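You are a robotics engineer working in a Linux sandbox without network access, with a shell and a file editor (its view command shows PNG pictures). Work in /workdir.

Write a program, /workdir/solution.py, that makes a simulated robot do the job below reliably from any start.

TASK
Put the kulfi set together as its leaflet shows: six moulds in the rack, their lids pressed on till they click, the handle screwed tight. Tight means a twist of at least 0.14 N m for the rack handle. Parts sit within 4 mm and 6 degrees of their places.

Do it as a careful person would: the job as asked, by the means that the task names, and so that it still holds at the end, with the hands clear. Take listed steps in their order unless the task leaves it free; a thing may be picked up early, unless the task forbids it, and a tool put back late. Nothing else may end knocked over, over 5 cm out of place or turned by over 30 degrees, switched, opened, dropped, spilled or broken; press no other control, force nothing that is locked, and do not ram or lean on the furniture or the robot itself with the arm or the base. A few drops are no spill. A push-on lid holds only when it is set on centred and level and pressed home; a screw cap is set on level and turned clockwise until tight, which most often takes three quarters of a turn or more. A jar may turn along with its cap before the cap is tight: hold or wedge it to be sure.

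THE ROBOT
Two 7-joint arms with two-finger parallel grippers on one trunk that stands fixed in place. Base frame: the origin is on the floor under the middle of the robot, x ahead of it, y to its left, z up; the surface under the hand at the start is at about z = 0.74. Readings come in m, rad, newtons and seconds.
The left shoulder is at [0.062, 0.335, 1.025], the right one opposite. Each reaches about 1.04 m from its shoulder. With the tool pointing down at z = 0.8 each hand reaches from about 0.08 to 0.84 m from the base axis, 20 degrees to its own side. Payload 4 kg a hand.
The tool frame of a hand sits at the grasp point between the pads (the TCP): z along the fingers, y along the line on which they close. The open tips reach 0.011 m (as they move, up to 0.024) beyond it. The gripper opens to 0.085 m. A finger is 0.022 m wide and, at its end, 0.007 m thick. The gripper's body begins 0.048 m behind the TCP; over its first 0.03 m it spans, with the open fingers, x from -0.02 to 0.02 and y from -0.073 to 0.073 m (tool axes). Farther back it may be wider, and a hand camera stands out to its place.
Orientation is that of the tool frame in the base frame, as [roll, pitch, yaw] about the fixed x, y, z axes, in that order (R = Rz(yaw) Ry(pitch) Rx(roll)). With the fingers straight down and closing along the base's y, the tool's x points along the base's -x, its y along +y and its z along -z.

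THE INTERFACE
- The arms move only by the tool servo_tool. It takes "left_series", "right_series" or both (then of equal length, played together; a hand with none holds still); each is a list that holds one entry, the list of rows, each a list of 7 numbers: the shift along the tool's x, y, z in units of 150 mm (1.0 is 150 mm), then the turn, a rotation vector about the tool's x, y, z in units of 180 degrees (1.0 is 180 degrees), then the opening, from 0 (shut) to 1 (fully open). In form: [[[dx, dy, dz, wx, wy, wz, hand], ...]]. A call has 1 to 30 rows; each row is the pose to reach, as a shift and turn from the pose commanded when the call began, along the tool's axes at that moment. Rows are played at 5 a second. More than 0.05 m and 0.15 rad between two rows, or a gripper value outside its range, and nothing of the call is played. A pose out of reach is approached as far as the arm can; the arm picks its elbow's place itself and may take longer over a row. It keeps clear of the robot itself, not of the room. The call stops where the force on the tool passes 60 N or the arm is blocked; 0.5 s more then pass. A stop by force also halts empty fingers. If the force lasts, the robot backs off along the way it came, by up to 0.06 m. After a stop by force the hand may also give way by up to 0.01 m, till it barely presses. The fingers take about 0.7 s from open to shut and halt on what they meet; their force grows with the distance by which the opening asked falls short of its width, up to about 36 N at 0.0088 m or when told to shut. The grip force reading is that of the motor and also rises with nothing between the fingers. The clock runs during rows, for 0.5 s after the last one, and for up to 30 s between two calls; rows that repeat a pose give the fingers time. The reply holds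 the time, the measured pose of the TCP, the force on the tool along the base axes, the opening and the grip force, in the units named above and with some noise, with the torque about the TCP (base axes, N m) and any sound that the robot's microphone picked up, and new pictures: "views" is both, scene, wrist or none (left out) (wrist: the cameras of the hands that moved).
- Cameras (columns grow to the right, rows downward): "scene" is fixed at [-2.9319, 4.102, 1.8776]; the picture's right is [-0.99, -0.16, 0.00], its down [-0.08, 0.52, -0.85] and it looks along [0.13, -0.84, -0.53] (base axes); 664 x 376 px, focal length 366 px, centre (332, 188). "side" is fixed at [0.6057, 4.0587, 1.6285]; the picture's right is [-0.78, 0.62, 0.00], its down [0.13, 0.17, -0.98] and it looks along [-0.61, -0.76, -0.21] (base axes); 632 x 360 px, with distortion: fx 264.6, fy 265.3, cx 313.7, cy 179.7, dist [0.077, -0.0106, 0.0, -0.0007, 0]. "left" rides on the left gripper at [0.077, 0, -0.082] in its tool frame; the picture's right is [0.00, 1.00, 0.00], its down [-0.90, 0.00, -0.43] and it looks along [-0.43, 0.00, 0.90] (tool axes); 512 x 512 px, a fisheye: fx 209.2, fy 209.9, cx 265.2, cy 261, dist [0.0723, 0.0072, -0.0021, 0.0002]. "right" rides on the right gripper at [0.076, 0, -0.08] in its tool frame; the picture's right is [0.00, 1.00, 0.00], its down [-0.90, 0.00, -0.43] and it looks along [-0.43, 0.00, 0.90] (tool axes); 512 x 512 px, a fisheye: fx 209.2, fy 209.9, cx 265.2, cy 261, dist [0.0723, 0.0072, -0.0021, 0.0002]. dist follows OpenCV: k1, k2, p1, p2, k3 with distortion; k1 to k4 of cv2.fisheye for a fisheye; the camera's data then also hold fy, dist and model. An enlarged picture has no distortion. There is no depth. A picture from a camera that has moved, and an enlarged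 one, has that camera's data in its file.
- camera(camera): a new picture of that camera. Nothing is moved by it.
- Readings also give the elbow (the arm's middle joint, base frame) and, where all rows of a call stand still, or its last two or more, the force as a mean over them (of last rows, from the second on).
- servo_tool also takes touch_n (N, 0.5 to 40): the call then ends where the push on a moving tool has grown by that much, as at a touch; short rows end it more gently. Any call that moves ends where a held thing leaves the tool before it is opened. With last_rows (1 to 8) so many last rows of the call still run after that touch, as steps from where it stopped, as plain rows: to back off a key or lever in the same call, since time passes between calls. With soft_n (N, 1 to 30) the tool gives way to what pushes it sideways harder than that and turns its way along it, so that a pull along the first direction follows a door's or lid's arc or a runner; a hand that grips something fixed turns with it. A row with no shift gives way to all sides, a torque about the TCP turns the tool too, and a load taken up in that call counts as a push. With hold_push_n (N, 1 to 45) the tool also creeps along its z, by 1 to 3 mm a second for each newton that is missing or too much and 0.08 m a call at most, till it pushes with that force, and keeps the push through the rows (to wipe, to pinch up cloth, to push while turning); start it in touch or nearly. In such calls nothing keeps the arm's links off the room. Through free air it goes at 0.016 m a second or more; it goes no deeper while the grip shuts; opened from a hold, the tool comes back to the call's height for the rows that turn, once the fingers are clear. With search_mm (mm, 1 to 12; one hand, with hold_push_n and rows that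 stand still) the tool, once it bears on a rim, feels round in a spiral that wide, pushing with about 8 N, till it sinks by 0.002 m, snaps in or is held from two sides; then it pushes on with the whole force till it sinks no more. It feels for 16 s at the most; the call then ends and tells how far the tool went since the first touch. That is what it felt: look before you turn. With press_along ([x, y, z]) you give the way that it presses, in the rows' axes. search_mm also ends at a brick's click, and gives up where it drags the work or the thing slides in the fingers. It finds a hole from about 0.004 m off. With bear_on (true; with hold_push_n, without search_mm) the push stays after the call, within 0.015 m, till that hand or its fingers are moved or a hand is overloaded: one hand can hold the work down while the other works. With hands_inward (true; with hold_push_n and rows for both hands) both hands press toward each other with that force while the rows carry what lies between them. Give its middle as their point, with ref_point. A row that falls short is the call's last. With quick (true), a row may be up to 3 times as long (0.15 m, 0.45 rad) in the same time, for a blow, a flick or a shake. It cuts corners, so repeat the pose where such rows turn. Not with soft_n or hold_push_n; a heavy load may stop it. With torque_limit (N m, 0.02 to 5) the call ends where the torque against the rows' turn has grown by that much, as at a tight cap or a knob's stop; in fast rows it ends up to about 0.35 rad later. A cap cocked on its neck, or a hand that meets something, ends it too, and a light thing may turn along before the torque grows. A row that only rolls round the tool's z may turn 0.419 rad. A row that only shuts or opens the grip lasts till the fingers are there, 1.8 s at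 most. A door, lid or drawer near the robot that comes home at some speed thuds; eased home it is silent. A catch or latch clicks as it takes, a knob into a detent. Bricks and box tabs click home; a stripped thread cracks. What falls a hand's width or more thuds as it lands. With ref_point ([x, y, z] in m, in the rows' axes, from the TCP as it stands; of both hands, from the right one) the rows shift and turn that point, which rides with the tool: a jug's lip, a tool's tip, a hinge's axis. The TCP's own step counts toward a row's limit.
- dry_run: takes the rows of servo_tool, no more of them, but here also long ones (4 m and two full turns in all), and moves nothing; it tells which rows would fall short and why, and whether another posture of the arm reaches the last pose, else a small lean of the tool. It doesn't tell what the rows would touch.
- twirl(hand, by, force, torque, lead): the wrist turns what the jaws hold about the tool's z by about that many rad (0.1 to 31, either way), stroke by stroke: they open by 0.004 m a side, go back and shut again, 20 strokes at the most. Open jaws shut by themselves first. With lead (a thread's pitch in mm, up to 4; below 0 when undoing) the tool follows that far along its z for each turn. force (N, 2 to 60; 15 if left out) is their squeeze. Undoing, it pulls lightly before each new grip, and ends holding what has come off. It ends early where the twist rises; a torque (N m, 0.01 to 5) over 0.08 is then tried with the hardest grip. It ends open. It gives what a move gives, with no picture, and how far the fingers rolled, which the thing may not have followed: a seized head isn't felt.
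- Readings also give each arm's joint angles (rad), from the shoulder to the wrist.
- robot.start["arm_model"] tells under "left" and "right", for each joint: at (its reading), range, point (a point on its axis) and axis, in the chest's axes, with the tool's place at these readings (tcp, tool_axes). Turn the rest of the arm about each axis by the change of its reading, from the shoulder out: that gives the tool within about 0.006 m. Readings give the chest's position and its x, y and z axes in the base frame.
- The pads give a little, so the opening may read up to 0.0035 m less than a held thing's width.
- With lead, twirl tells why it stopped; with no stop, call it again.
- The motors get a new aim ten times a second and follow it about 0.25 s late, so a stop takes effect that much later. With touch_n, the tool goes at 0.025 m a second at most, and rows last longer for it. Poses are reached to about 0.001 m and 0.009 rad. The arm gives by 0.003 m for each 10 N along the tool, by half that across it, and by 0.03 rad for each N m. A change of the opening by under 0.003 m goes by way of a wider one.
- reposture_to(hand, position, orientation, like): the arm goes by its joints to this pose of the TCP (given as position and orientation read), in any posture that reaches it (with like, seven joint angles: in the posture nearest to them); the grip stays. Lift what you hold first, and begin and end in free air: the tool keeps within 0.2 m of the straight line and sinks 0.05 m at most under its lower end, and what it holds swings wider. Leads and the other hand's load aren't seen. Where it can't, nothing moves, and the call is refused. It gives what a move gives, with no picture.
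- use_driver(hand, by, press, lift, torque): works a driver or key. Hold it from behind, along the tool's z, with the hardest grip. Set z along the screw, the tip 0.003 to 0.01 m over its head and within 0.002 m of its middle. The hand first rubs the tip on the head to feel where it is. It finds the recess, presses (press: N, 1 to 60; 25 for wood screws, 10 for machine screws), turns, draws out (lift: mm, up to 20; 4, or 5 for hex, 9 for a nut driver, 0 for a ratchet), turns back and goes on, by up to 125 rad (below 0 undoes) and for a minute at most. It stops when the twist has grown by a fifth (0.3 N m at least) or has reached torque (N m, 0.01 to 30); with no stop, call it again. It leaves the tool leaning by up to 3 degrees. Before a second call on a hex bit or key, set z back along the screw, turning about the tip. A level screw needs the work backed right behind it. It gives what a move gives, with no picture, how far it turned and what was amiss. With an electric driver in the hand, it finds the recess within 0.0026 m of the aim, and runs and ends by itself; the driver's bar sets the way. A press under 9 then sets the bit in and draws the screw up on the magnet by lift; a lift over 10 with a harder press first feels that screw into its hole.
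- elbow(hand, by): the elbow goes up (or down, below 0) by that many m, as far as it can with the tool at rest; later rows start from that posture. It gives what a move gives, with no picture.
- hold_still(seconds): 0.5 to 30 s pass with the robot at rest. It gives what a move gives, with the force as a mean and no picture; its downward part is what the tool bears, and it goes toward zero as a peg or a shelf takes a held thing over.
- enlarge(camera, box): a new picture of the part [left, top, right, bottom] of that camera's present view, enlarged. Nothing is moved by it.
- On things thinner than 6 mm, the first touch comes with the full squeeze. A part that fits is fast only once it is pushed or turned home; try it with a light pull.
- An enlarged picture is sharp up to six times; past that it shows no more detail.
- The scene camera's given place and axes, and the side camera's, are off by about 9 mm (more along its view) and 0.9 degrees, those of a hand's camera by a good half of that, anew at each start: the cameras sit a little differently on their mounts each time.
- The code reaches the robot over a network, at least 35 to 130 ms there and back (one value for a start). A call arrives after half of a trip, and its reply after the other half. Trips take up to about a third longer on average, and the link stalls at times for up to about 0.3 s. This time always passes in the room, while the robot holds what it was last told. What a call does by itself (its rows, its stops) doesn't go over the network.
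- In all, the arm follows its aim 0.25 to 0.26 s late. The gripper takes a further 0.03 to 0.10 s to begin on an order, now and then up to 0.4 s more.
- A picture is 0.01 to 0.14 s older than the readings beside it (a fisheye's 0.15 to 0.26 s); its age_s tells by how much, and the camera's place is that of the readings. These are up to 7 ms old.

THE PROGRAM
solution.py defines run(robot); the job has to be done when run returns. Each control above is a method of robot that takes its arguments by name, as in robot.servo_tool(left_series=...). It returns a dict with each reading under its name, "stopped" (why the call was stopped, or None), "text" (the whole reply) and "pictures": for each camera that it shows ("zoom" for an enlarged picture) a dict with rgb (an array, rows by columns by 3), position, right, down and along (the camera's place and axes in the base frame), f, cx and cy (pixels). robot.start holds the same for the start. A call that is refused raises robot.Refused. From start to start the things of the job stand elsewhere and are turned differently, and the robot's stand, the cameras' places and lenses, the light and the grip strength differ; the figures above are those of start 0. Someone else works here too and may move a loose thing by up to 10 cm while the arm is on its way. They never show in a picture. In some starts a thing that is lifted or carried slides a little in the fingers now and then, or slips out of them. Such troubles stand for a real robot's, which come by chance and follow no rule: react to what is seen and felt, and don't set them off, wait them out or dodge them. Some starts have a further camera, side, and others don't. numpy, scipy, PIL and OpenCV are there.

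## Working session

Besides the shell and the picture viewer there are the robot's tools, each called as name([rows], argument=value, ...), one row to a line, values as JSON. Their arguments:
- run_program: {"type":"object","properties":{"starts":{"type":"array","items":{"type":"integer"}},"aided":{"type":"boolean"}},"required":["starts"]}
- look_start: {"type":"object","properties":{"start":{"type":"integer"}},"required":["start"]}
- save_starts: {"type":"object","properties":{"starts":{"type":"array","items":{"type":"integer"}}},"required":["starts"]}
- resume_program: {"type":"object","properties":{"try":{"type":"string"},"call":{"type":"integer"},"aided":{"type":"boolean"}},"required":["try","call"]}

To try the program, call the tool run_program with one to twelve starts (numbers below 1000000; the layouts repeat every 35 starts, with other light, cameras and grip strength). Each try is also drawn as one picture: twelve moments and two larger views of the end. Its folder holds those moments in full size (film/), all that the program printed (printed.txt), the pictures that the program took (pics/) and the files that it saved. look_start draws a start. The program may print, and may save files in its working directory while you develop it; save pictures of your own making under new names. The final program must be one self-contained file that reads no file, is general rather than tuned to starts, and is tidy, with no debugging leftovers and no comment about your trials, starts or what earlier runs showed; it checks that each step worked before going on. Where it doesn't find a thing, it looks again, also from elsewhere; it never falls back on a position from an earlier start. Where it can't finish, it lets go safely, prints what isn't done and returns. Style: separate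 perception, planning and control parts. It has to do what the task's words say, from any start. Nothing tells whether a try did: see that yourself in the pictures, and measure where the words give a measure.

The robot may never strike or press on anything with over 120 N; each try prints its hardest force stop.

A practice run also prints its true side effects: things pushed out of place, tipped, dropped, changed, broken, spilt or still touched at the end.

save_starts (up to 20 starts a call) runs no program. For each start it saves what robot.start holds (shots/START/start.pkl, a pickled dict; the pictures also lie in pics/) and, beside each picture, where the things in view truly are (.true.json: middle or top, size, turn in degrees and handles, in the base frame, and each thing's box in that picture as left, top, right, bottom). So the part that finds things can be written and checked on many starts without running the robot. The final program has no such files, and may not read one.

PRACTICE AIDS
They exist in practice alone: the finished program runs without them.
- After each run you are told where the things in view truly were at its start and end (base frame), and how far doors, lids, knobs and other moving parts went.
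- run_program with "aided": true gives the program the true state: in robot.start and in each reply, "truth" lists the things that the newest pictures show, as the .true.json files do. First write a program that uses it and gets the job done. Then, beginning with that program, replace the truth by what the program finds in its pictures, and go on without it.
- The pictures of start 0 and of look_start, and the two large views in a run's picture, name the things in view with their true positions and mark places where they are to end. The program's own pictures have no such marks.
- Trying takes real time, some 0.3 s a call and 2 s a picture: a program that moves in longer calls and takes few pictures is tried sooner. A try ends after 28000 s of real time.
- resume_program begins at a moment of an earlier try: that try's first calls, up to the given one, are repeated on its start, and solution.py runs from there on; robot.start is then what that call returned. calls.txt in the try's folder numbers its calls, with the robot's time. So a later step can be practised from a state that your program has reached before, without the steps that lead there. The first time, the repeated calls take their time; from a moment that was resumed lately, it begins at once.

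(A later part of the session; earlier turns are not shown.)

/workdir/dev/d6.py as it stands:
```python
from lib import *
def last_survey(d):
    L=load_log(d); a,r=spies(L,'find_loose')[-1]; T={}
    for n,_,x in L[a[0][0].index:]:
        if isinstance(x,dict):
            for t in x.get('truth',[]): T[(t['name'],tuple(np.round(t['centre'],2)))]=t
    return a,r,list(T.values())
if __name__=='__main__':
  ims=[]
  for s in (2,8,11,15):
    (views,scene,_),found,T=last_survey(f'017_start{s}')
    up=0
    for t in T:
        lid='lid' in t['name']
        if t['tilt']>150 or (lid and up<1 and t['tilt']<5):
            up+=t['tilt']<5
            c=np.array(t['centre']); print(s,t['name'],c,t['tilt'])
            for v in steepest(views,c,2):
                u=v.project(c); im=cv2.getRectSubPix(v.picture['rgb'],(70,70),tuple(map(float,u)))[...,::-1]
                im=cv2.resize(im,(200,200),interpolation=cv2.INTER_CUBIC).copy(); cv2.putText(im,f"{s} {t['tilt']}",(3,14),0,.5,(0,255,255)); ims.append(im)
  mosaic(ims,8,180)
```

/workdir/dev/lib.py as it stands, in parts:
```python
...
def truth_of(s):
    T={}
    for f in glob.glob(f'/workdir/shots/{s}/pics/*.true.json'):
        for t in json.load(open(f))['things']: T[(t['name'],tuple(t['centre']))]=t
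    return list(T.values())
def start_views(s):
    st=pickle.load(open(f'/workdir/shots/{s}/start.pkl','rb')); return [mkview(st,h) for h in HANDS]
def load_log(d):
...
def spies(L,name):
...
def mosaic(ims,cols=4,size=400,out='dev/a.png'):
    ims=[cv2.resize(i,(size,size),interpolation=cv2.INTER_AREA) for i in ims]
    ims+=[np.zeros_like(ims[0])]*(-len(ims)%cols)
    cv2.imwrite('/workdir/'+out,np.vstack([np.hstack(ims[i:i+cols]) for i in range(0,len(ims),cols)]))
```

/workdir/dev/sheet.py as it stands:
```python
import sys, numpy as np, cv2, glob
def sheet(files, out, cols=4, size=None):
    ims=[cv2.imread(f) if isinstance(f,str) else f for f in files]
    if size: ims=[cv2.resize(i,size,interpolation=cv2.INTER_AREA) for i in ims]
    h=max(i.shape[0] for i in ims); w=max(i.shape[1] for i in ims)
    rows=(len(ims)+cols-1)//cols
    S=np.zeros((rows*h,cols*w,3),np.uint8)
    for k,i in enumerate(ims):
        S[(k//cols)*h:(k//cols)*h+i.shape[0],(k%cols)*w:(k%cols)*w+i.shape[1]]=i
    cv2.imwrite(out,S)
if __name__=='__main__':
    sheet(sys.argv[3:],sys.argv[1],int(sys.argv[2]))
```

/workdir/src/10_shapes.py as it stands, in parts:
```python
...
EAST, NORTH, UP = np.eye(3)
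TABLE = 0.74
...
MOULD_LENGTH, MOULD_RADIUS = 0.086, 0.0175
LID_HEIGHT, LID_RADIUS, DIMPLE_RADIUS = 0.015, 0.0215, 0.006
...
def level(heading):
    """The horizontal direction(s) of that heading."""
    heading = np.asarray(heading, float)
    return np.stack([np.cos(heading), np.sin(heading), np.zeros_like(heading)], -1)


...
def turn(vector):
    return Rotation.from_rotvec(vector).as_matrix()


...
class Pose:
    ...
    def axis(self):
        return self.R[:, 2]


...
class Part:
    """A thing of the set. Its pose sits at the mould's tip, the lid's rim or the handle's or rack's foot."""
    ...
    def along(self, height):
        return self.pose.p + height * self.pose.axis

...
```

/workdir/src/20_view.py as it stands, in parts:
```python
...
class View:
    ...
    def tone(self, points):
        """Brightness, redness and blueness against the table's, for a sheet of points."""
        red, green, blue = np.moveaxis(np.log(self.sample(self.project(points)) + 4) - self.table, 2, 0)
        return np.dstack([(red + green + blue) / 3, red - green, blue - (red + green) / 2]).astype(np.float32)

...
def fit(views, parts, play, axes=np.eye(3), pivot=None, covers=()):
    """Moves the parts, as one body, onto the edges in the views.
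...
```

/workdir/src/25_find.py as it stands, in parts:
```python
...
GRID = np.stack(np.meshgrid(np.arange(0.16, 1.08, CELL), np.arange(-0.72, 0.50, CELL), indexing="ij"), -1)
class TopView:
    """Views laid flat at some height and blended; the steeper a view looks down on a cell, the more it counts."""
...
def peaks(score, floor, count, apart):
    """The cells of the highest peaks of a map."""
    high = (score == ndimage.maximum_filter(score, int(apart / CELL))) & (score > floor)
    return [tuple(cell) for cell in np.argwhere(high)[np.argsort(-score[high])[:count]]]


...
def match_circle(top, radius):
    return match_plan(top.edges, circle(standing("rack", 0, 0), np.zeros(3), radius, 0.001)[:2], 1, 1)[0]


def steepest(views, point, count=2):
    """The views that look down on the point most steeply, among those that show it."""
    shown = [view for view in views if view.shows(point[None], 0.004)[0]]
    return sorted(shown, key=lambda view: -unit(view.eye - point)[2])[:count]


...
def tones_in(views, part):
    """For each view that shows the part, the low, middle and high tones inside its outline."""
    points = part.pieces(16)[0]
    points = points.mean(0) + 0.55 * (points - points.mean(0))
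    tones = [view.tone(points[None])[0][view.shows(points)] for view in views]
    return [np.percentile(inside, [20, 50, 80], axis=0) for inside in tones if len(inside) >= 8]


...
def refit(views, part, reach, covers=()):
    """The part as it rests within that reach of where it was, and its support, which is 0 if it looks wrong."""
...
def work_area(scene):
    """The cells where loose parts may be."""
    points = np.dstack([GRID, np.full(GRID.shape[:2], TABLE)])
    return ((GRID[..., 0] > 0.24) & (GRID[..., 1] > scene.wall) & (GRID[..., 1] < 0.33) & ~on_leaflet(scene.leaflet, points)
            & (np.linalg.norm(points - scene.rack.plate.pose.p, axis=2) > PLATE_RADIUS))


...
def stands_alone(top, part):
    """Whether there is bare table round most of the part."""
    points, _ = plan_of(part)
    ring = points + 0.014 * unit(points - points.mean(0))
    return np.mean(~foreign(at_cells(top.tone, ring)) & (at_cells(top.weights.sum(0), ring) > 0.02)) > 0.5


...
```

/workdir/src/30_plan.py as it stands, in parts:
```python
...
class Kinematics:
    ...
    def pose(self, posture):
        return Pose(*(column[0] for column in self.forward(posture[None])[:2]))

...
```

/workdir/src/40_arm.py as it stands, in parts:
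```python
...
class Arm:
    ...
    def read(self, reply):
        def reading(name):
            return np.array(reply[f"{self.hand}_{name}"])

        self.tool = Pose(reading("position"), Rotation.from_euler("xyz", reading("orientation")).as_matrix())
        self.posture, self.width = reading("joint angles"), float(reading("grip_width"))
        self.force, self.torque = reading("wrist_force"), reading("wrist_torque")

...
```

View /workdir/dev/a.png

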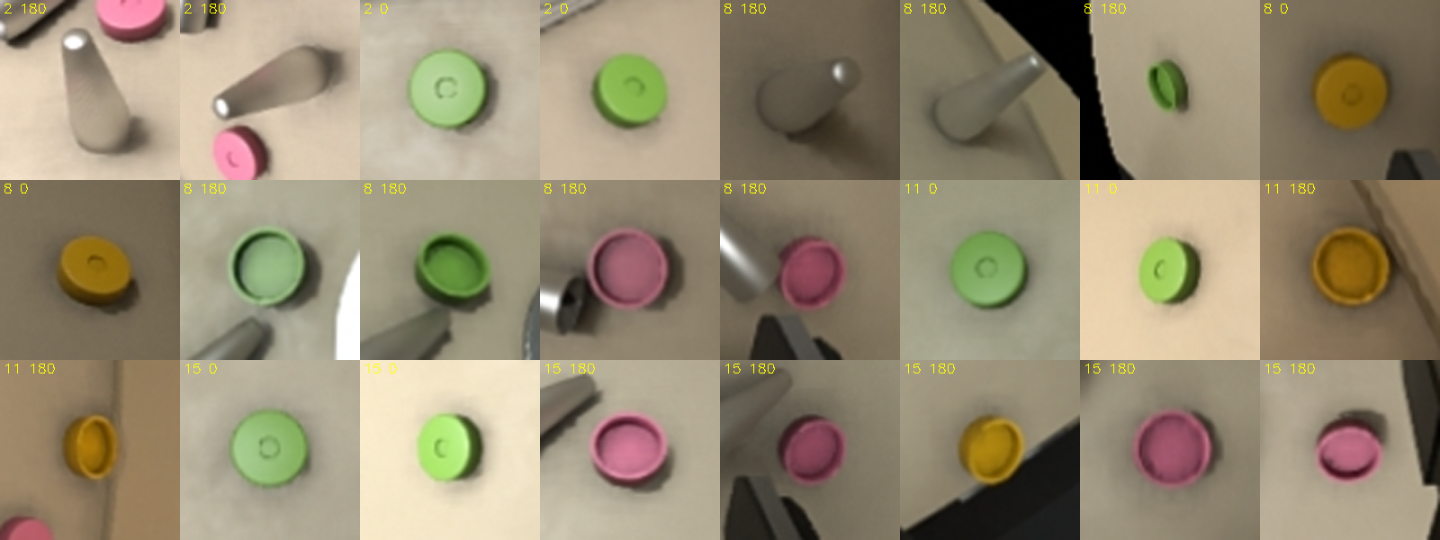

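```bash
cd /workdir/dev; cat > d7.py <<'EOF'
from d6 import *
R=np.arange(0.001,0.0215,0.0015)
def profile(v,p):
    pts=p.along(LID_HEIGHT)+R[:,None,None]*level(np.arange(24)*np.pi/12)
    t=v.tone(pts)[...,0]; return t-np.median(t[5:8])
def hollow(v,p):
    pts=p.along(LID_HEIGHT)+np.arange(0.011,0.0195,0.001)[:,None,None]*level(np.arange(24)*np.pi/12)
    t=v.tone(pts)[...,0]
    return np.percentile((np.maximum.accumulate(t[::-1])[::-1]-t).max(0),70)
A=[];B=[]
for s in (2,8,11,15):
    (views,scene,_),found,T=last_survey(f'017_start{s}')
    for p in found:
        if p.kind!='lid': continue
        t=min([t for t in T if 'lid' in t['name']],key=lambda t:np.linalg.norm(t['centre']-p.middle))
        h=[hollow(v,p) for v in steepest(views,p.middle,2)]
        (A if t['tilt']>90 else B).append(h[0])
        if t['tilt']>90: print(s,p.name,np.round(h,2),np.median(profile(steepest(views,p.middle)[0],p),1).round(2))
print(np.sort(B).round(2))
C=[];D=[]
for d in ('016_start1','016_start4','016_start7','016_start19','017_start2','017_start8','017_start11','017_start15'):
    for a,r in spies(load_log(d),'refit'):
        if a[1].kind=='lid' and r[1]>.6 and a[1].pose.axis[2]>.9 and (d<'017' or len(a[0])==1): (C if 'dist' not in a[0][0].picture else D).append(hollow(a[0][0],r[0]))
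print(len(C),np.sort(C)[-8:].round(2),len(D),np.sort(D)[-8:].round(2))
EOF
python d7.py
```

```text
8 pink lid [0.44 0.19] [ 0.06  0.06  0.06  0.05  0.04  0.03  0.   -0.03 -0.06 -0.12 -0.23 -0.17 -0.05 -0.02]
8 green lid [0.18 0.61] [ 0.04  0.05  0.04  0.04  0.03  0.01 -0.01 -0.02 -0.04 -0.08 -0.15 -0.19 -0.24 -0.3 ]
11 yellow lid [0.63 0.83] [ 0.02  0.    0.01  0.01  0.01  0.    0.01 -0.01 -0.07 -0.19 -0.22 -0.25  0.11  0.2 ]
15 yellow lid [0.7] [ 0.01  0.01  0.01  0.01  0.01  0.01  0.   -0.03 -0.08 -0.16 -0.05  0.07  0.14  0.23]
15 pink lid [0.21 0.34] [ 0.07  0.08  0.07  0.06  0.04  0.02 -0.   -0.02 -0.07 -0.14 -0.2  -0.19 -0.04 -0.02]
15 pink lid [0.41 0.33] [ 0.09  0.08  0.06  0.04  0.03  0.02  0.   -0.03 -0.07 -0.16 -0.26 -0.18 -0.02  0.01]
[0.   0.   0.   0.   0.   0.   0.01 0.01 0.01 0.02 0.02 0.02 0.04 0.06 0.08 0.09 0.19]
47 [0.07 0.07 0.08 0.1  0.1  0.11 0.13 0.15] 51 [0.14 0.2  0.2  0.22 0.22 0.23 0.23 0.7 ]
```

```bash
cd /workdir/dev; python - <<'EOF'
s=open('d7.py').read()
i=s.index('def hollow'); j=s.index('A=[]')
s=s[:i]+'''def hollow(v,p):
    pts=p.along(LID_HEIGHT)+np.array([0.009,0.016])[:,None,None]*level(np.arange(24)*np.pi/12)
    a,b=v.tone(pts)[...,0]
    return np.mean(np.sort(np.abs(a-b))[:20])
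'''+s[j:]
s=s.replace(",np.median(profile(steepest(views,p.middle)[0],p),1).round(2))",")")
open('d7.py','w').write(s)
EOF
python d7.py; cat > d8.py <<'EOF'
from d6 import *
def headstand(kind,x,y):
    return Part(kind,Pose(np.array([x,y,TABLE+MOULD_LENGTH]),turn(np.pi*EAST)))
for s in (2,8):
    (views,scene,_),found,T=last_survey(f'017_start{s}')
    c=np.array([t for t in T if t['tilt']>150 and 'lid' not in t['name']][0]['centre'])
    area=work_area(scene)
    for h,r in ((0.085,0.006),(0.002,0.0175),(0.013,0.0175)):
        sc=match_circle(TopView(views,h),r)*area
        P=peaks(sc,0.02,200,0.014); k=[i for i,p in enumerate(P) if np.linalg.norm(GRID[p]-c[:2])<0.007]
        print(s,h,k,[round(sc[P[i]],2) for i in k])
    p=headstand('mould',*c[:2]+0.003); seen=steepest(views,p.middle,3)
    print(refit(seen[:2],p,0.006)[1],fit(seen[:2],[p],[.006,.006,0,0,0,0])[1],tones_in(seen,p)[0].round(2),stands_alone(TopView(views,0.013),p))
EOF
python d8.py
```

```text
8 pink lid [0.23 0.17]
8 green lid [0.2  0.23]
11 yellow lid [0.24 0.21]
15 yellow lid [0.1]
15 pink lid [0.18 0.22]
15 pink lid [0.24 0.09]
[0.01 0.01 0.01 0.02 0.02 0.02 0.02 0.03 0.04 0.04 0.04 0.04 0.04 0.04 0.04 0.05 0.1 ]
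47 [0.07 0.07 0.07 0.08 0.09 0.09 0.1  0.1 ] 51 [0.04 0.04 0.05 0.05 0.05 0.08 0.08 0.1 ]
2 0.085 [1] [np.float64(0.5)]
2 0.002 [10] [np.float64(0.44)]
2 0.013 [12] [np.float64(0.35)]
0.8093891898664207 0.8093891898664207 [[-0.44 -0.01 -0.02]
 [-0.26 -0.   -0.01]
 [-0.15  0.   -0.  ]] True
8 0.085 [1] [np.float64(0.5)]
8 0.002 [11] [np.float64(0.44)]
8 0.013 [10] [np.float64(0.43)]
0.6819482653395011 0.6819482653395011 [[-0.33 -0.01 -0.01]
 [-0.3  -0.    0.01]
 [-0.27  0.    0.01]] True
```

```bash
cd /workdir/dev; python - <<'EOF'
s=open('d7.py').read()
i=s.index('def hollow'); j=s.index('A=[]')
s=s[:i]+'''def hollow(v,p):
    pts=p.along(LID_HEIGHT)+np.arange(0.002,0.018,0.001)[:,None,None]*level(np.arange(24)*np.pi/12)
    t=v.tone(pts)[...,0]
    rough=lambda t: np.median(np.abs(t-np.linspace(t[0],t[-1],len(t))).max(0)+.3*np.ptp(t,axis=0))
    return (np.median(np.ptp(t[9:],axis=0))-np.median(np.ptp(t[:7],axis=0)))
'''+s[j:]
open('d7.py','w').write(s)
EOF
python d7.py; grep -n DIMPLE ../src/*.py
```

```text
8 pink lid [0.21 0.15]
8 green lid [0.16 0.17]
11 yellow lid [0.42 0.29]
15 yellow lid [0.31]
15 pink lid [0.16 0.1 ]
15 pink lid [0.22 0.12]
[-0.13 -0.12 -0.1  -0.09 -0.09 -0.09 -0.08 -0.08 -0.07 -0.07 -0.07 -0.07 -0.07 -0.04 -0.04 -0.04 -0.03]
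47 [-0.19 -0.18 -0.18 -0.18 -0.17 -0.17 -0.16 -0.16] 51 [-0.02 -0.02 -0.02 -0.01 -0.01 -0.   -0.    0.31]
../src/10_shapes.py:17:LID_HEIGHT, LID_RADIUS, DIMPLE_RADIUS = 0.015, 0.0215, 0.006
```

```bash
cd /workdir/dev; cat > d9.py <<'EOF'
from lib import *
N={}
for s in range(20):
    for t in truth_of(s):
        if not any(k in t['name'] for k in ('kulfi','lid','rack handle')) or 'mould lid' not in t['name'] and 'lid' in t['name']:
            c=t['centre']
            if abs(c[0])<1.5 and abs(c[1])<1.3: N.setdefault(t['name'],[]).append([*c,*t['size']])
for k,v in N.items(): print(k,len(v),np.min(v,0).round(2),np.max(v,0).round(2))
ims=[start_views(s)[1].picture['rgb'][...,::-1] for s in (0,8,15)]
mosaic(ims,3,480)
EOF
python d9.py
```

```text
pan support 16 [0.6  0.28 0.77 0.19 0.19 0.05] [0.7  0.38 0.77 0.19 0.19 0.05]
crown cover 15 [0.72 0.16 0.75 0.04 0.04 0.02] [0.82 0.26 0.75 0.04 0.04 0.02]
```

View /workdir/dev/a.png

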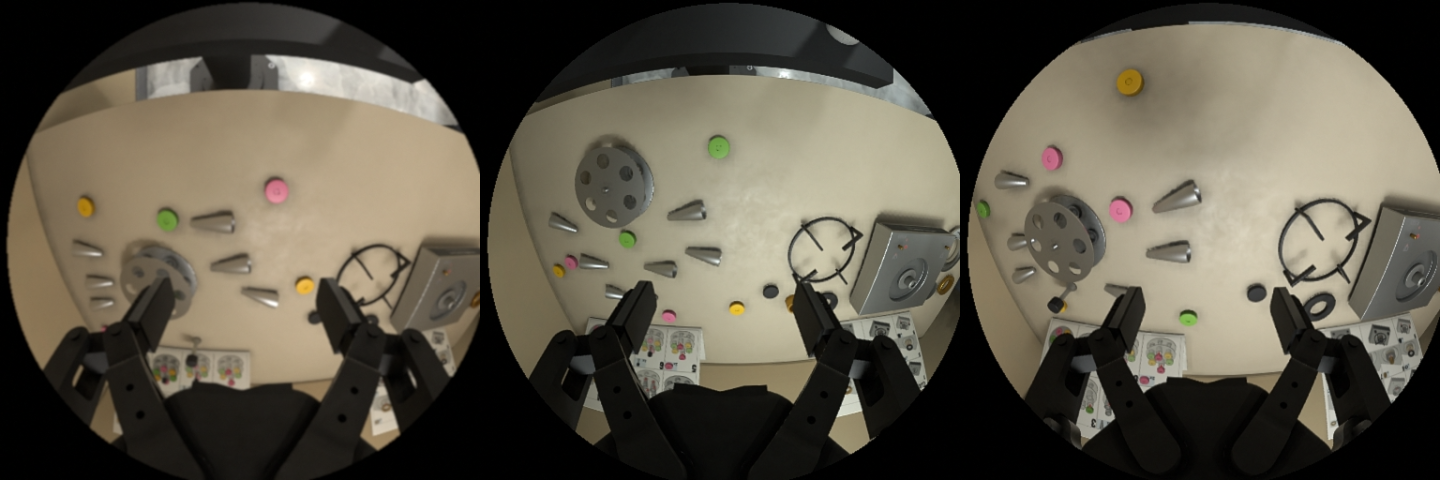

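```bash
cd /workdir && cat mk.sh && wc -l src/*.py && cat src/00_head.py src/10_shapes.py src/20_view.py
```

```text
#!/bin/bash
# development build: sources plus the logging wrapper
cat src/*.py dev/wrap.py > solution.py && python -m py_compile solution.py && wc -l solution.py
   17 src/00_head.py
  216 src/10_shapes.py
  223 src/20_view.py
  351 src/25_find.py
  445 src/30_plan.py
  125 src/40_arm.py
  445 src/50_job.py
 1822 total
"""Puts the kulfi set together: six moulds into the rack, their lids on, the handle screwed tight.

The file has four parts: the shapes of the things, perception, planning and control.
Lengths are in m, angles in rad and forces in N, in the base frame unless said otherwise.
"""
from contextlib import suppress
from dataclasses import dataclass, field, replace
from functools import cached_property, lru_cache, partial
from itertools import product

import cv2
import numpy as np
from scipy import ndimage
from scipy.optimize import least_squares
from scipy.spatial.distance import cdist
from scipy.spatial.transform import Rotation

# ======================================================================================
# Geometry and the shapes of the things
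# ======================================================================================

EAST, NORTH, UP = np.eye(3)
TABLE = 0.74
HANDS = ("right", "left")

# The leaflet's steps 3 to 5; seen from above the colours also follow anticlockwise in this order.
COLOURS = ("green", "yellow", "pink")

PLATE_RADIUS, PLATE_HEIGHT, PLATE_THICKNESS = 0.086, 0.054, 0.002
RING_RADIUS, HOLE_RADIUS = 0.058, 0.0152
MOULD_SEAT, LID_SEAT = 0.004, 0.0815
STUD_RADIUS, STUD_HEIGHT, THREAD_LENGTH, THREAD_ANGLE = 0.004, 0.012, 0.008, 6.4 * 2 * np.pi
MOULD_LENGTH, MOULD_RADIUS = 0.086, 0.0175
LID_HEIGHT, LID_RADIUS, DIMPLE_RADIUS = 0.015, 0.0215, 0.006
HANDLE_LENGTH, KNOB_RADIUS = 0.086, 0.016
LEAFLET_WIDTH, LEAFLET_HEIGHT, LEAFLET_LEAN = 0.42, 0.265, 0.47

# Every part is turned about its z. It is a list of convex pieces, each a list of (height, radius).
SHAPES = {
    "mould": [[(0.0, 0.0053), (0.0018, 0.007), (0.073, MOULD_RADIUS), (MOULD_LENGTH, MOULD_RADIUS)]],
    "lid": [[(0.0, LID_RADIUS), (0.0135, LID_RADIUS), (LID_HEIGHT, 0.020)]],
    "handle": [[(0.062, KNOB_RADIUS), (0.084, KNOB_RADIUS), (HANDLE_LENGTH, 0.0145)],
               [(0.015, 0.006), (0.062, 0.006)],
               [(0.0, 0.014), (0.002, 0.014), (0.015, 0.006)]],
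    "rack": [[(PLATE_HEIGHT - PLATE_THICKNESS, PLATE_RADIUS), (PLATE_HEIGHT, PLATE_RADIUS)],
             [(PLATE_HEIGHT, STUD_RADIUS), (PLATE_HEIGHT + STUD_HEIGHT, STUD_RADIUS)]],
}
# On its side: the slope of a part's axis and the height of its middle.
LYING = {"mould": (0.118, 0.0122), "lid": (0.0, LID_RADIUS), "handle": (0.03, 0.0153)}


def unit(v):
    v = np.asarray(v, float)
    return v / np.maximum(np.linalg.norm(v, axis=-1, keepdims=True), 1e-12)


def wrap(angle):
    return (angle + np.pi) % (2 * np.pi) - np.pi


def level(heading):
    """The horizontal direction(s) of that heading."""
    heading = np.asarray(heading, float)
    return np.stack([np.cos(heading), np.sin(heading), np.zeros_like(heading)], -1)


def heading_of(v):
    return np.arctan2(v[1], v[0])


def turn(vector):
    return Rotation.from_rotvec(vector).as_matrix()


def axes_from(z, x):
    """Axes whose z is the given one and whose x is as near as can be to the given one."""
    z = unit(z)
    x = unit(x - z * (x @ z))
    return np.stack([x, np.cross(z, x), z], 1)


@dataclass(frozen=True, eq=False)
class Pose:
    p: np.ndarray
    R: np.ndarray = field(default_factory=lambda: np.eye(3))

    def __matmul__(self, other):
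        return Pose(self.p + self.R @ other.p, self.R @ other.R)

    def inverse(self):
        return Pose(-self.R.T @ self.p, self.R.T)

    def place(self, points):
        return self.p + np.asarray(points) @ self.R.T

    def shifted(self, by):
        return Pose(self.p + by, self.R)

    def turned(self, vector, about):
        spin = turn(vector)
        return Pose(about + spin @ (self.p - about), spin @ self.R)

    def toward(self, other, share):
        spin = Rotation.from_matrix(other.R @ self.R.T).as_rotvec()
        return Pose(self.p + share * (other.p - self.p), turn(share * spin) @ self.R)

    def angle_to(self, other):
        return Rotation.from_matrix(other.R @ self.R.T).magnitude()

    @property
    def axis(self):
        return self.R[:, 2]


@dataclass(eq=False)
class Part:
    """A thing of the set. Its pose sits at the mould's tip, the lid's rim or the handle's or rack's foot."""
    kind: str
    pose: Pose
    colour: str = ""

    @property
    def name(self):
        return f"{self.colour} {self.kind}".strip()

    @property
    def middle(self):
        return self.along(max(h for piece in SHAPES[self.kind] for h, _ in piece) / 2)

    def moved(self, by):
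        """The part carried along by a pose."""
        return replace(self, pose=by @ self.pose)

    def along(self, height):
        return self.pose.p + height * self.pose.axis

    def pieces(self, count):
        """For each convex piece, points on its circles."""
        ring = level(np.arange(count) * 2 * np.pi / count)
        return [self.pose.place(np.vstack([r * ring + h * UP for h, r in piece])) for piece in SHAPES[self.kind]]


def lying(kind, x, y, heading, colour=""):
    """A part on its side, with its middle over (x, y) and its top toward that heading."""
    slope, height = LYING[kind]
    part = Part(kind, Pose(np.zeros(3), axes_from(np.cos(slope) * level(heading) + np.sin(slope) * UP, UP)), colour)
    return replace(part, pose=part.pose.shifted([x, y, TABLE + height] - part.middle))


def standing(kind, x, y, heading=0.0, colour=""):
    return Part(kind, Pose(np.array([x, y, TABLE]), turn(heading * UP)), colour)


def posts_of(part):
    """Upright posts (x, y, radius, top) that cover a part."""
    posts = []
    for piece in SHAPES[part.kind]:
        heights, radii = np.transpose(piece)
        lean = np.linalg.norm(part.pose.axis[:2])
        for height in np.linspace(heights[0], heights[-1], 2 + int(lean * np.ptp(heights) / 0.008)):
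            middle, radius = part.along(height), np.interp(height, heights, radii)
            posts.append([*middle[:2], radius, middle[2] + lean * radius])
    return posts


def hole_offset(hole):
    return RING_RADIUS * level(hole * np.pi / 3)


@dataclass(eq=False)
class Rack:
    """The rack and what its holes hold: nothing, an open "mould" or one with its "lid". Hole 0 is for green."""
    plate: Part
    holes: tuple = ("",) * 6
    turned: float = None    # the angle by which the handle has been screwed in, once it is on the stud

    def seat(self, kind, hole=None):
        """That part in its place on the rack; the handle as it stands on the stud before it is turned."""
        height = {"mould": MOULD_SEAT, "lid": LID_SEAT, "handle": PLATE_HEIGHT + THREAD_LENGTH}[kind]
        offset = height * UP + (0 if hole is None else hole_offset(hole))
        return Part(kind, self.plate.pose @ Pose(offset), COLOURS[hole % 3] if kind == "lid" else "")

    def filled(self, hole, content):
        return replace(self, holes=(*self.holes[:hole], content, *self.holes[hole + 1:]))

    @cached_property
    def handle(self):
        if self.turned is None:
            return None
        return self.seat("handle").moved(Pose(-UP * THREAD_LENGTH * min(1, self.turned / THREAD_ANGLE)))

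    def parts(self):
        moulds = [self.seat("mould", hole) for hole, content in enumerate(self.holes) if content]
        lids = [self.seat("lid", hole) for hole, content in enumerate(self.holes) if content == "lid"]
        return [self.plate, *moulds, *lids] + [self.handle] * (self.handle is not None)


@dataclass(eq=False)
class Scene:
    """What is known of the table. The leaflet's pose sits in the middle of its foot, with x away from the robot."""
    wall: float = None
    leaflet: Pose = None
    rack: Rack = None
    loose: list = field(default_factory=list)
    clutter: np.ndarray = field(default_factory=lambda: np.zeros((0, 3)))

    def parts(self):
        return (self.rack.parts() if self.rack else []) + self.loose


def fingertip(width):
    """How far the fingertips reach beyond the TCP; the fingers swing forward as they shut."""
    return np.sqrt(0.0572 ** 2 - (width / 2 - 0.0049) ** 2) - 0.0322


def finger_boxes(width):
    """The gripper as boxes [x0, x1, y0, y1, z0, z1] in the tool frame."""
    tip, half = fingertip(width), width / 2
    side = np.array([[-0.011, 0.011, half, half + 0.008, tip - 0.02, tip],
                     [-0.011, 0.011, half, half + 0.0135, tip - 0.0375, tip - 0.02],
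                     [-0.0195, 0.0195, half, half + 0.031, tip - 0.056, tip - 0.036],
                     [-0.0195, 0.0195, 0.7 * half, max(half + 0.033, 0.056), -0.047, tip - 0.055]])
    other_side = side[:, [0, 1, 3, 2, 4, 5]] * [1, 1, -1, -1, 1, 1]
    palm = max(half + 0.033, 0.066)
    return np.vstack([side, other_side, [-0.0195, 0.0195, -palm, palm, -0.10, -0.046]])


WRIST_BOXES = np.array([[-0.038, 0.038, -0.034, 0.034, -0.19, -0.098],    # the gripper's base
                        [-0.053, -0.03, -0.017, 0.017, -0.116, -0.08],    # the box on its back
                        [0.06, 0.10, -0.016, 0.016, -0.12, -0.083],       # the camera
                        [0.04, 0.077, -0.046, 0.046, -0.168, -0.143]])    # the ledge behind the camera


# ======================================================================================
# Perception
# ======================================================================================

class View:
    """A picture of a hand's camera. The mount is that camera's error: a shift and a turn in its own axes."""

    def __init__(self, picture, mount, tool, width, table=None, load=None):
        self.picture, self.tool, self.width, self.load = picture, tool, width, load
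        self.image = cv2.GaussianBlur(picture["rgb"].astype(np.float32), (0, 0), 0.7)
        self.remount(mount)
        self.table = self.table_colour() if table is None else table

    def remount(self, mount):
        stated = Pose(np.array(self.picture["position"]),
                      np.stack([self.picture[k] for k in ("right", "down", "along")], 1))
        self.camera = stated @ Pose(mount[:3], turn(mount[3:]))
        self.eye, self.mount = self.camera.p, mount
        return self

    def project(self, points):
        return project(self.picture, (points - self.eye) @ self.camera.R)

    def sample(self, pixels, image=None):
        pixels = pixels.astype(np.float32)
        return cv2.remap(self.image if image is None else image, pixels[..., 0], pixels[..., 1],
                         cv2.INTER_LINEAR, borderMode=cv2.BORDER_REPLICATE)

    def table_colour(self):
        """The logarithm of the table's colour round the camera's foot."""
        points = np.stack(np.meshgrid(*[np.linspace(-0.3, 0.3, 40)] * 2, [0]), -1)[:, :, 0] + [*self.eye[:2], TABLE]
        use = self.shows(points) & (points[..., 0] > 0.32) & (points[..., 1] > -0.46)
        if use.sum() < 20:
            return np.median(np.log(self.image + 4), (0, 1))
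        return np.median(np.log(self.sample(self.project(points))[use] + 4), 0)

    def tone(self, points):
        """Brightness, redness and blueness against the table's, for a sheet of points."""
        red, green, blue = np.moveaxis(np.log(self.sample(self.project(points)) + 4) - self.table, 2, 0)
        return np.dstack([(red + green + blue) / 3, red - green, blue - (red + green) / 2]).astype(np.float32)

    def shows(self, points, margin=0.001):
        """Which points lie inside the picture and not behind the gripper or its load."""
        pixels = self.project(points)
        rows, columns = self.image.shape[:2]
        seen = (pixels.min(-1) > 3) & (pixels[..., 0] < columns - 4) & (pixels[..., 1] < rows - 4)
        if "dist" in self.picture:
            seen &= np.linalg.norm(pixels - [self.picture["cx"], self.picture["cy"]], axis=-1) < 0.475 * columns
        to_tool = self.tool.inverse()
        eye = to_tool.place(self.eye)
        rays = to_tool.place(points) - eye
        rays = np.where(np.abs(rays) < 1e-9, 1e-9, rays)
        for box in finger_boxes(self.width):
            a, b = (box[0::2] - margin - eye) / rays, (box[1::2] + margin - eye) / rays
            enter, leave = np.minimum(a, b).max(-1), np.maximum(a, b).min(-1)
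            seen &= (enter > np.minimum(leave, 1)) | (leave < 0)
        for piece in self.load.moved(self.tool).pieces(12) if self.load else []:
            seen &= ~hidden_by(self, hull_of(self, piece), points, 0.006)
        return seen


def project(lens, points):
    """Pixels of points that are given in the camera's own axes."""
    if "dist" in lens:
        radius = np.maximum(np.hypot(points[..., 0], points[..., 1]), 1e-9)
        angle = np.arctan2(radius, points[..., 2])
        scale = angle * np.polyval([*lens["dist"][::-1], 1], angle ** 2) / radius
    else:
        scale = 1 / np.maximum(points[..., 2], 1e-3)
    focal = [lens["f"], lens.get("fy", lens["f"])]
    return points[..., :2] * scale[..., None] * focal + [lens["cx"] - 0.5, lens["cy"] - 0.5]


# ---------------------------------------------------------------- outlines of the parts

def hull_of(view, points):
    """The corners of the outline of a convex set of points, in order."""
    toward = axes_from(points.mean(0) - view.eye, np.array([0.6, 0.7, 0.4]))
    local = (points - view.eye) @ toward
    flat = (local[:, :2] / np.maximum(local[:, 2:], 1e-3)).astype(np.float32)
    return points[cv2.convexHull(flat, returnPoints=False)[:, 0]]


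def hidden_by(view, hull, points, slack):
    """Which points lie behind that outline, or less than the slack beside it."""
    rays, corners = points - view.eye, hull - view.eye
    walls = unit(np.cross(corners, np.roll(corners, -1, 0)))
    walls *= np.sign(walls @ corners.mean(0))[:, None]
    return (rays @ walls.T).min(-1) > -slack


def strung(corners, spacing, sight=UP):
    """Points along a closed polygon, evenly spaced as seen along a line of sight, and its direction at each."""
    sides = np.roll(corners, -1, 0) - corners
    lengths = np.linalg.norm(np.cross(sides, sight), axis=1)
    ends = np.cumsum(lengths)
    at = np.arange(spacing / 2, ends[-1], spacing)
    k = np.searchsorted(ends, at)
    return corners[k] + sides[k] * (1 - (ends[k] - at) / lengths[k])[:, None], unit(sides[k])


def circle(part, offset, radius, spacing):
    count = int(2 * np.pi * radius / spacing)
    out = level(np.arange(count) * 2 * np.pi / count) @ part.pose.R.T
    return part.pose.place(offset) + radius * out, np.cross(part.pose.axis, out), out


def outline(view, parts, covers=(), spacing=0.002):
    """The edges of these parts that the view should show: points, and the edge's direction at each."""
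    pieces = [(part, piece) for part in [*parts, *covers] for piece in part.pieces(96 if part.kind == "rack" else 48)]
    hulls = [hull_of(view, piece) for _, piece in pieces]
    found = []
    for k, (part, piece) in enumerate(pieces):
        if part not in parts:
            continue
        plate = part.kind == "rack" and np.ptp(piece[:, 0]) > PLATE_RADIUS
        edges = [strung(hulls[k], spacing * (2 if plate else 1), unit(piece.mean(0) - view.eye))]
        if part.kind == "mould" and (view.eye - part.along(MOULD_LENGTH)) @ part.pose.axis > 0.02:
            points, ahead, _ = circle(part, MOULD_LENGTH * UP, MOULD_RADIUS - 0.0004, spacing)
            inner = hidden_by(view, hulls[k], points, -0.0012)
            edges.append((points[inner], ahead[inner]))
        if plate:
            for hole in range(6):
                points, ahead, out = circle(part, hole_offset(hole) + PLATE_HEIGHT * UP, HOLE_RADIUS, spacing)
                sharp = (unit(view.eye - points) * out).sum(1) > -0.1
                edges.append((points[sharp], ahead[sharp]))
        points, ahead = (np.vstack(column) for column in zip(*edges))
        seen = view.shows(points)
        for j, (other, other_piece) in enumerate(pieces):
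            if j == k:
                continue
            behind = hidden_by(view, hulls[j], points, 0.0007)
            if other.kind == "rack":
                behind &= points[:, 2] < other_piece[:, 2].max() + 0.003
            elif part.kind == "rack" or (part.kind, other.kind) == ("mould", "lid"):
                behind &= points[:, 2] < other_piece[:, 2].max()
            elif other is not part:
                behind &= np.linalg.norm(other.middle - view.eye) < np.linalg.norm(part.middle - view.eye)
            seen &= ~behind
        found.append((points[seen], ahead[seen]))
    return tuple(np.vstack(column) for column in zip(*found))


# ---------------------------------------------------------------- fitting outlines to edges

class EdgeSearch:
    """The edges that a picture has across an outline, up to so many pixels to either side of it."""

    def __init__(self, view, points, ahead, reach):
        self.pixels = view.project(points)
        tangents = unit(view.project(points + 1e-4 * ahead) - self.pixels)
        self.normals = tangents[:, ::-1] * [1, -1]
        steps = np.arange(-np.ceil(reach) - 1.5, np.ceil(reach) + 1.6, 0.5)
        lines = self.pixels[:, None] + steps[:, None] * self.normals[:, None]
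        strips = np.stack([view.sample(lines + s * tangents[:, None]) for s in (-1.5, 0, 1.5)])
        colours = strips.mean(0)
        across = np.linalg.norm(colours[:, 3:] - colours[:, :-3], axis=2) / 1.5
        lengthwise = np.linalg.norm(strips[2] - strips[0], axis=2)[:, 1:-2] / 3
        contrast = across / (0.02 * colours.mean(2)[:, 1:-2] + 1.5)
        before, here, after = across[:, :-2], across[:, 1:-1], across[:, 2:]
        peak = (here >= before) & (here > after) & (here > 1.5 * lengthwise[:, 1:-1])
        self.steps = steps[2:-3] + 0.25
        self.offsets = self.steps + 0.25 * (before - after) / np.minimum(before - 2 * here + after, -1e-6)
        self.strength = peak * (contrast ** 2 / (contrast ** 2 + 1))[:, 1:-1]

    def votes(self, shifts, blur):
        """The support for each row of shifts, a shift being a number of pixels for each point."""
        near = np.zeros_like(self.strength)
        for step in np.arange(-int(4 * blur), int(4 * blur) + 1):
            near = np.maximum(near, np.roll(self.strength, step, 1) * np.exp(-0.5 * (step / 2 / blur) ** 2))
        index = np.rint((shifts - self.steps[0]) * 2).astype(int)
        inside = (index >= 0) & (index < len(self.steps))
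        return (near[np.arange(len(near)), np.clip(index, 0, len(self.steps) - 1)] * inside).sum(1)

    def nearest(self, blur):
        """For each point the offset of its best edge, and a weight for it."""
        weights = self.strength * np.exp(-0.5 * (self.steps / blur) ** 2)
        rows, best = np.arange(len(weights)), weights.argmax(1)
        return np.where(weights.max(1) > 0, self.offsets[rows, best], 0), weights[rows, best]


def fit(views, parts, play, axes=np.eye(3), pivot=None, covers=()):
    """Moves the parts, as one body, onto the edges in the views.

    The play tells how far they may be off: three shifts and three turns in the given axes, about the pivot.
    Returns the moved parts and the share of their outline that lies on edges.
    """
    play = np.asarray(play, float)
    free = np.flatnonzero(play)
    basis = (np.kron(np.eye(2), axes) * play)[:, free]
    pivot = parts[0].middle if pivot is None else pivot
    random = np.random.default_rng(0)
    total, support = np.zeros(len(free)), 0.0
    for span in (1, 0.6, 0.3, 0.12, 0, 0, 0):
        searches, slopes = [], []
        for view in views:
            points, ahead = outline(view, parts, covers)
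            if len(points) < 12:
                continue
            moves = basis[:3].T[:, None] + np.cross(basis[3:].T[:, None], points - pivot)
            drift = (view.project(points + 1e-3 * moves) - view.project(points)) / 1e-3
            reach = min(60, 3 + span * np.linalg.norm(drift, axis=(0, 2)).max())
            searches.append(EdgeSearch(view, points, ahead, reach))
            slopes.append((drift * searches[-1].normals).sum(2))
        if not searches:
            return parts, 0.0
        J = np.hstack(slopes)
        if span:
            tries = np.vstack([np.zeros(len(free)), random.uniform(-span, span, (3000, len(free)))])
            blur = max(0.8, span * np.abs(J).mean() * 0.06 * len(free))
            votes = sum(search.votes(tries @ slope, blur) for search, slope in zip(searches, slopes))
            step = tries[(votes / J.shape[1] - 0.01 * ((total + tries) ** 2).sum(1)).argmax()]
        else:
            offsets, weights = np.hstack([search.nearest(1.0) for search in searches])
            step = np.linalg.solve((J * weights) @ J.T + 4 * np.eye(len(free)), (J * weights) @ offsets - 4 * total)
            support = weights.mean()
        total += step
        move = basis @ step
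        parts = [replace(part, pose=part.pose.turned(move[3:], pivot).shifted(move[:3])) for part in parts]
        pivot = pivot + move[:3]
    return parts, support
```

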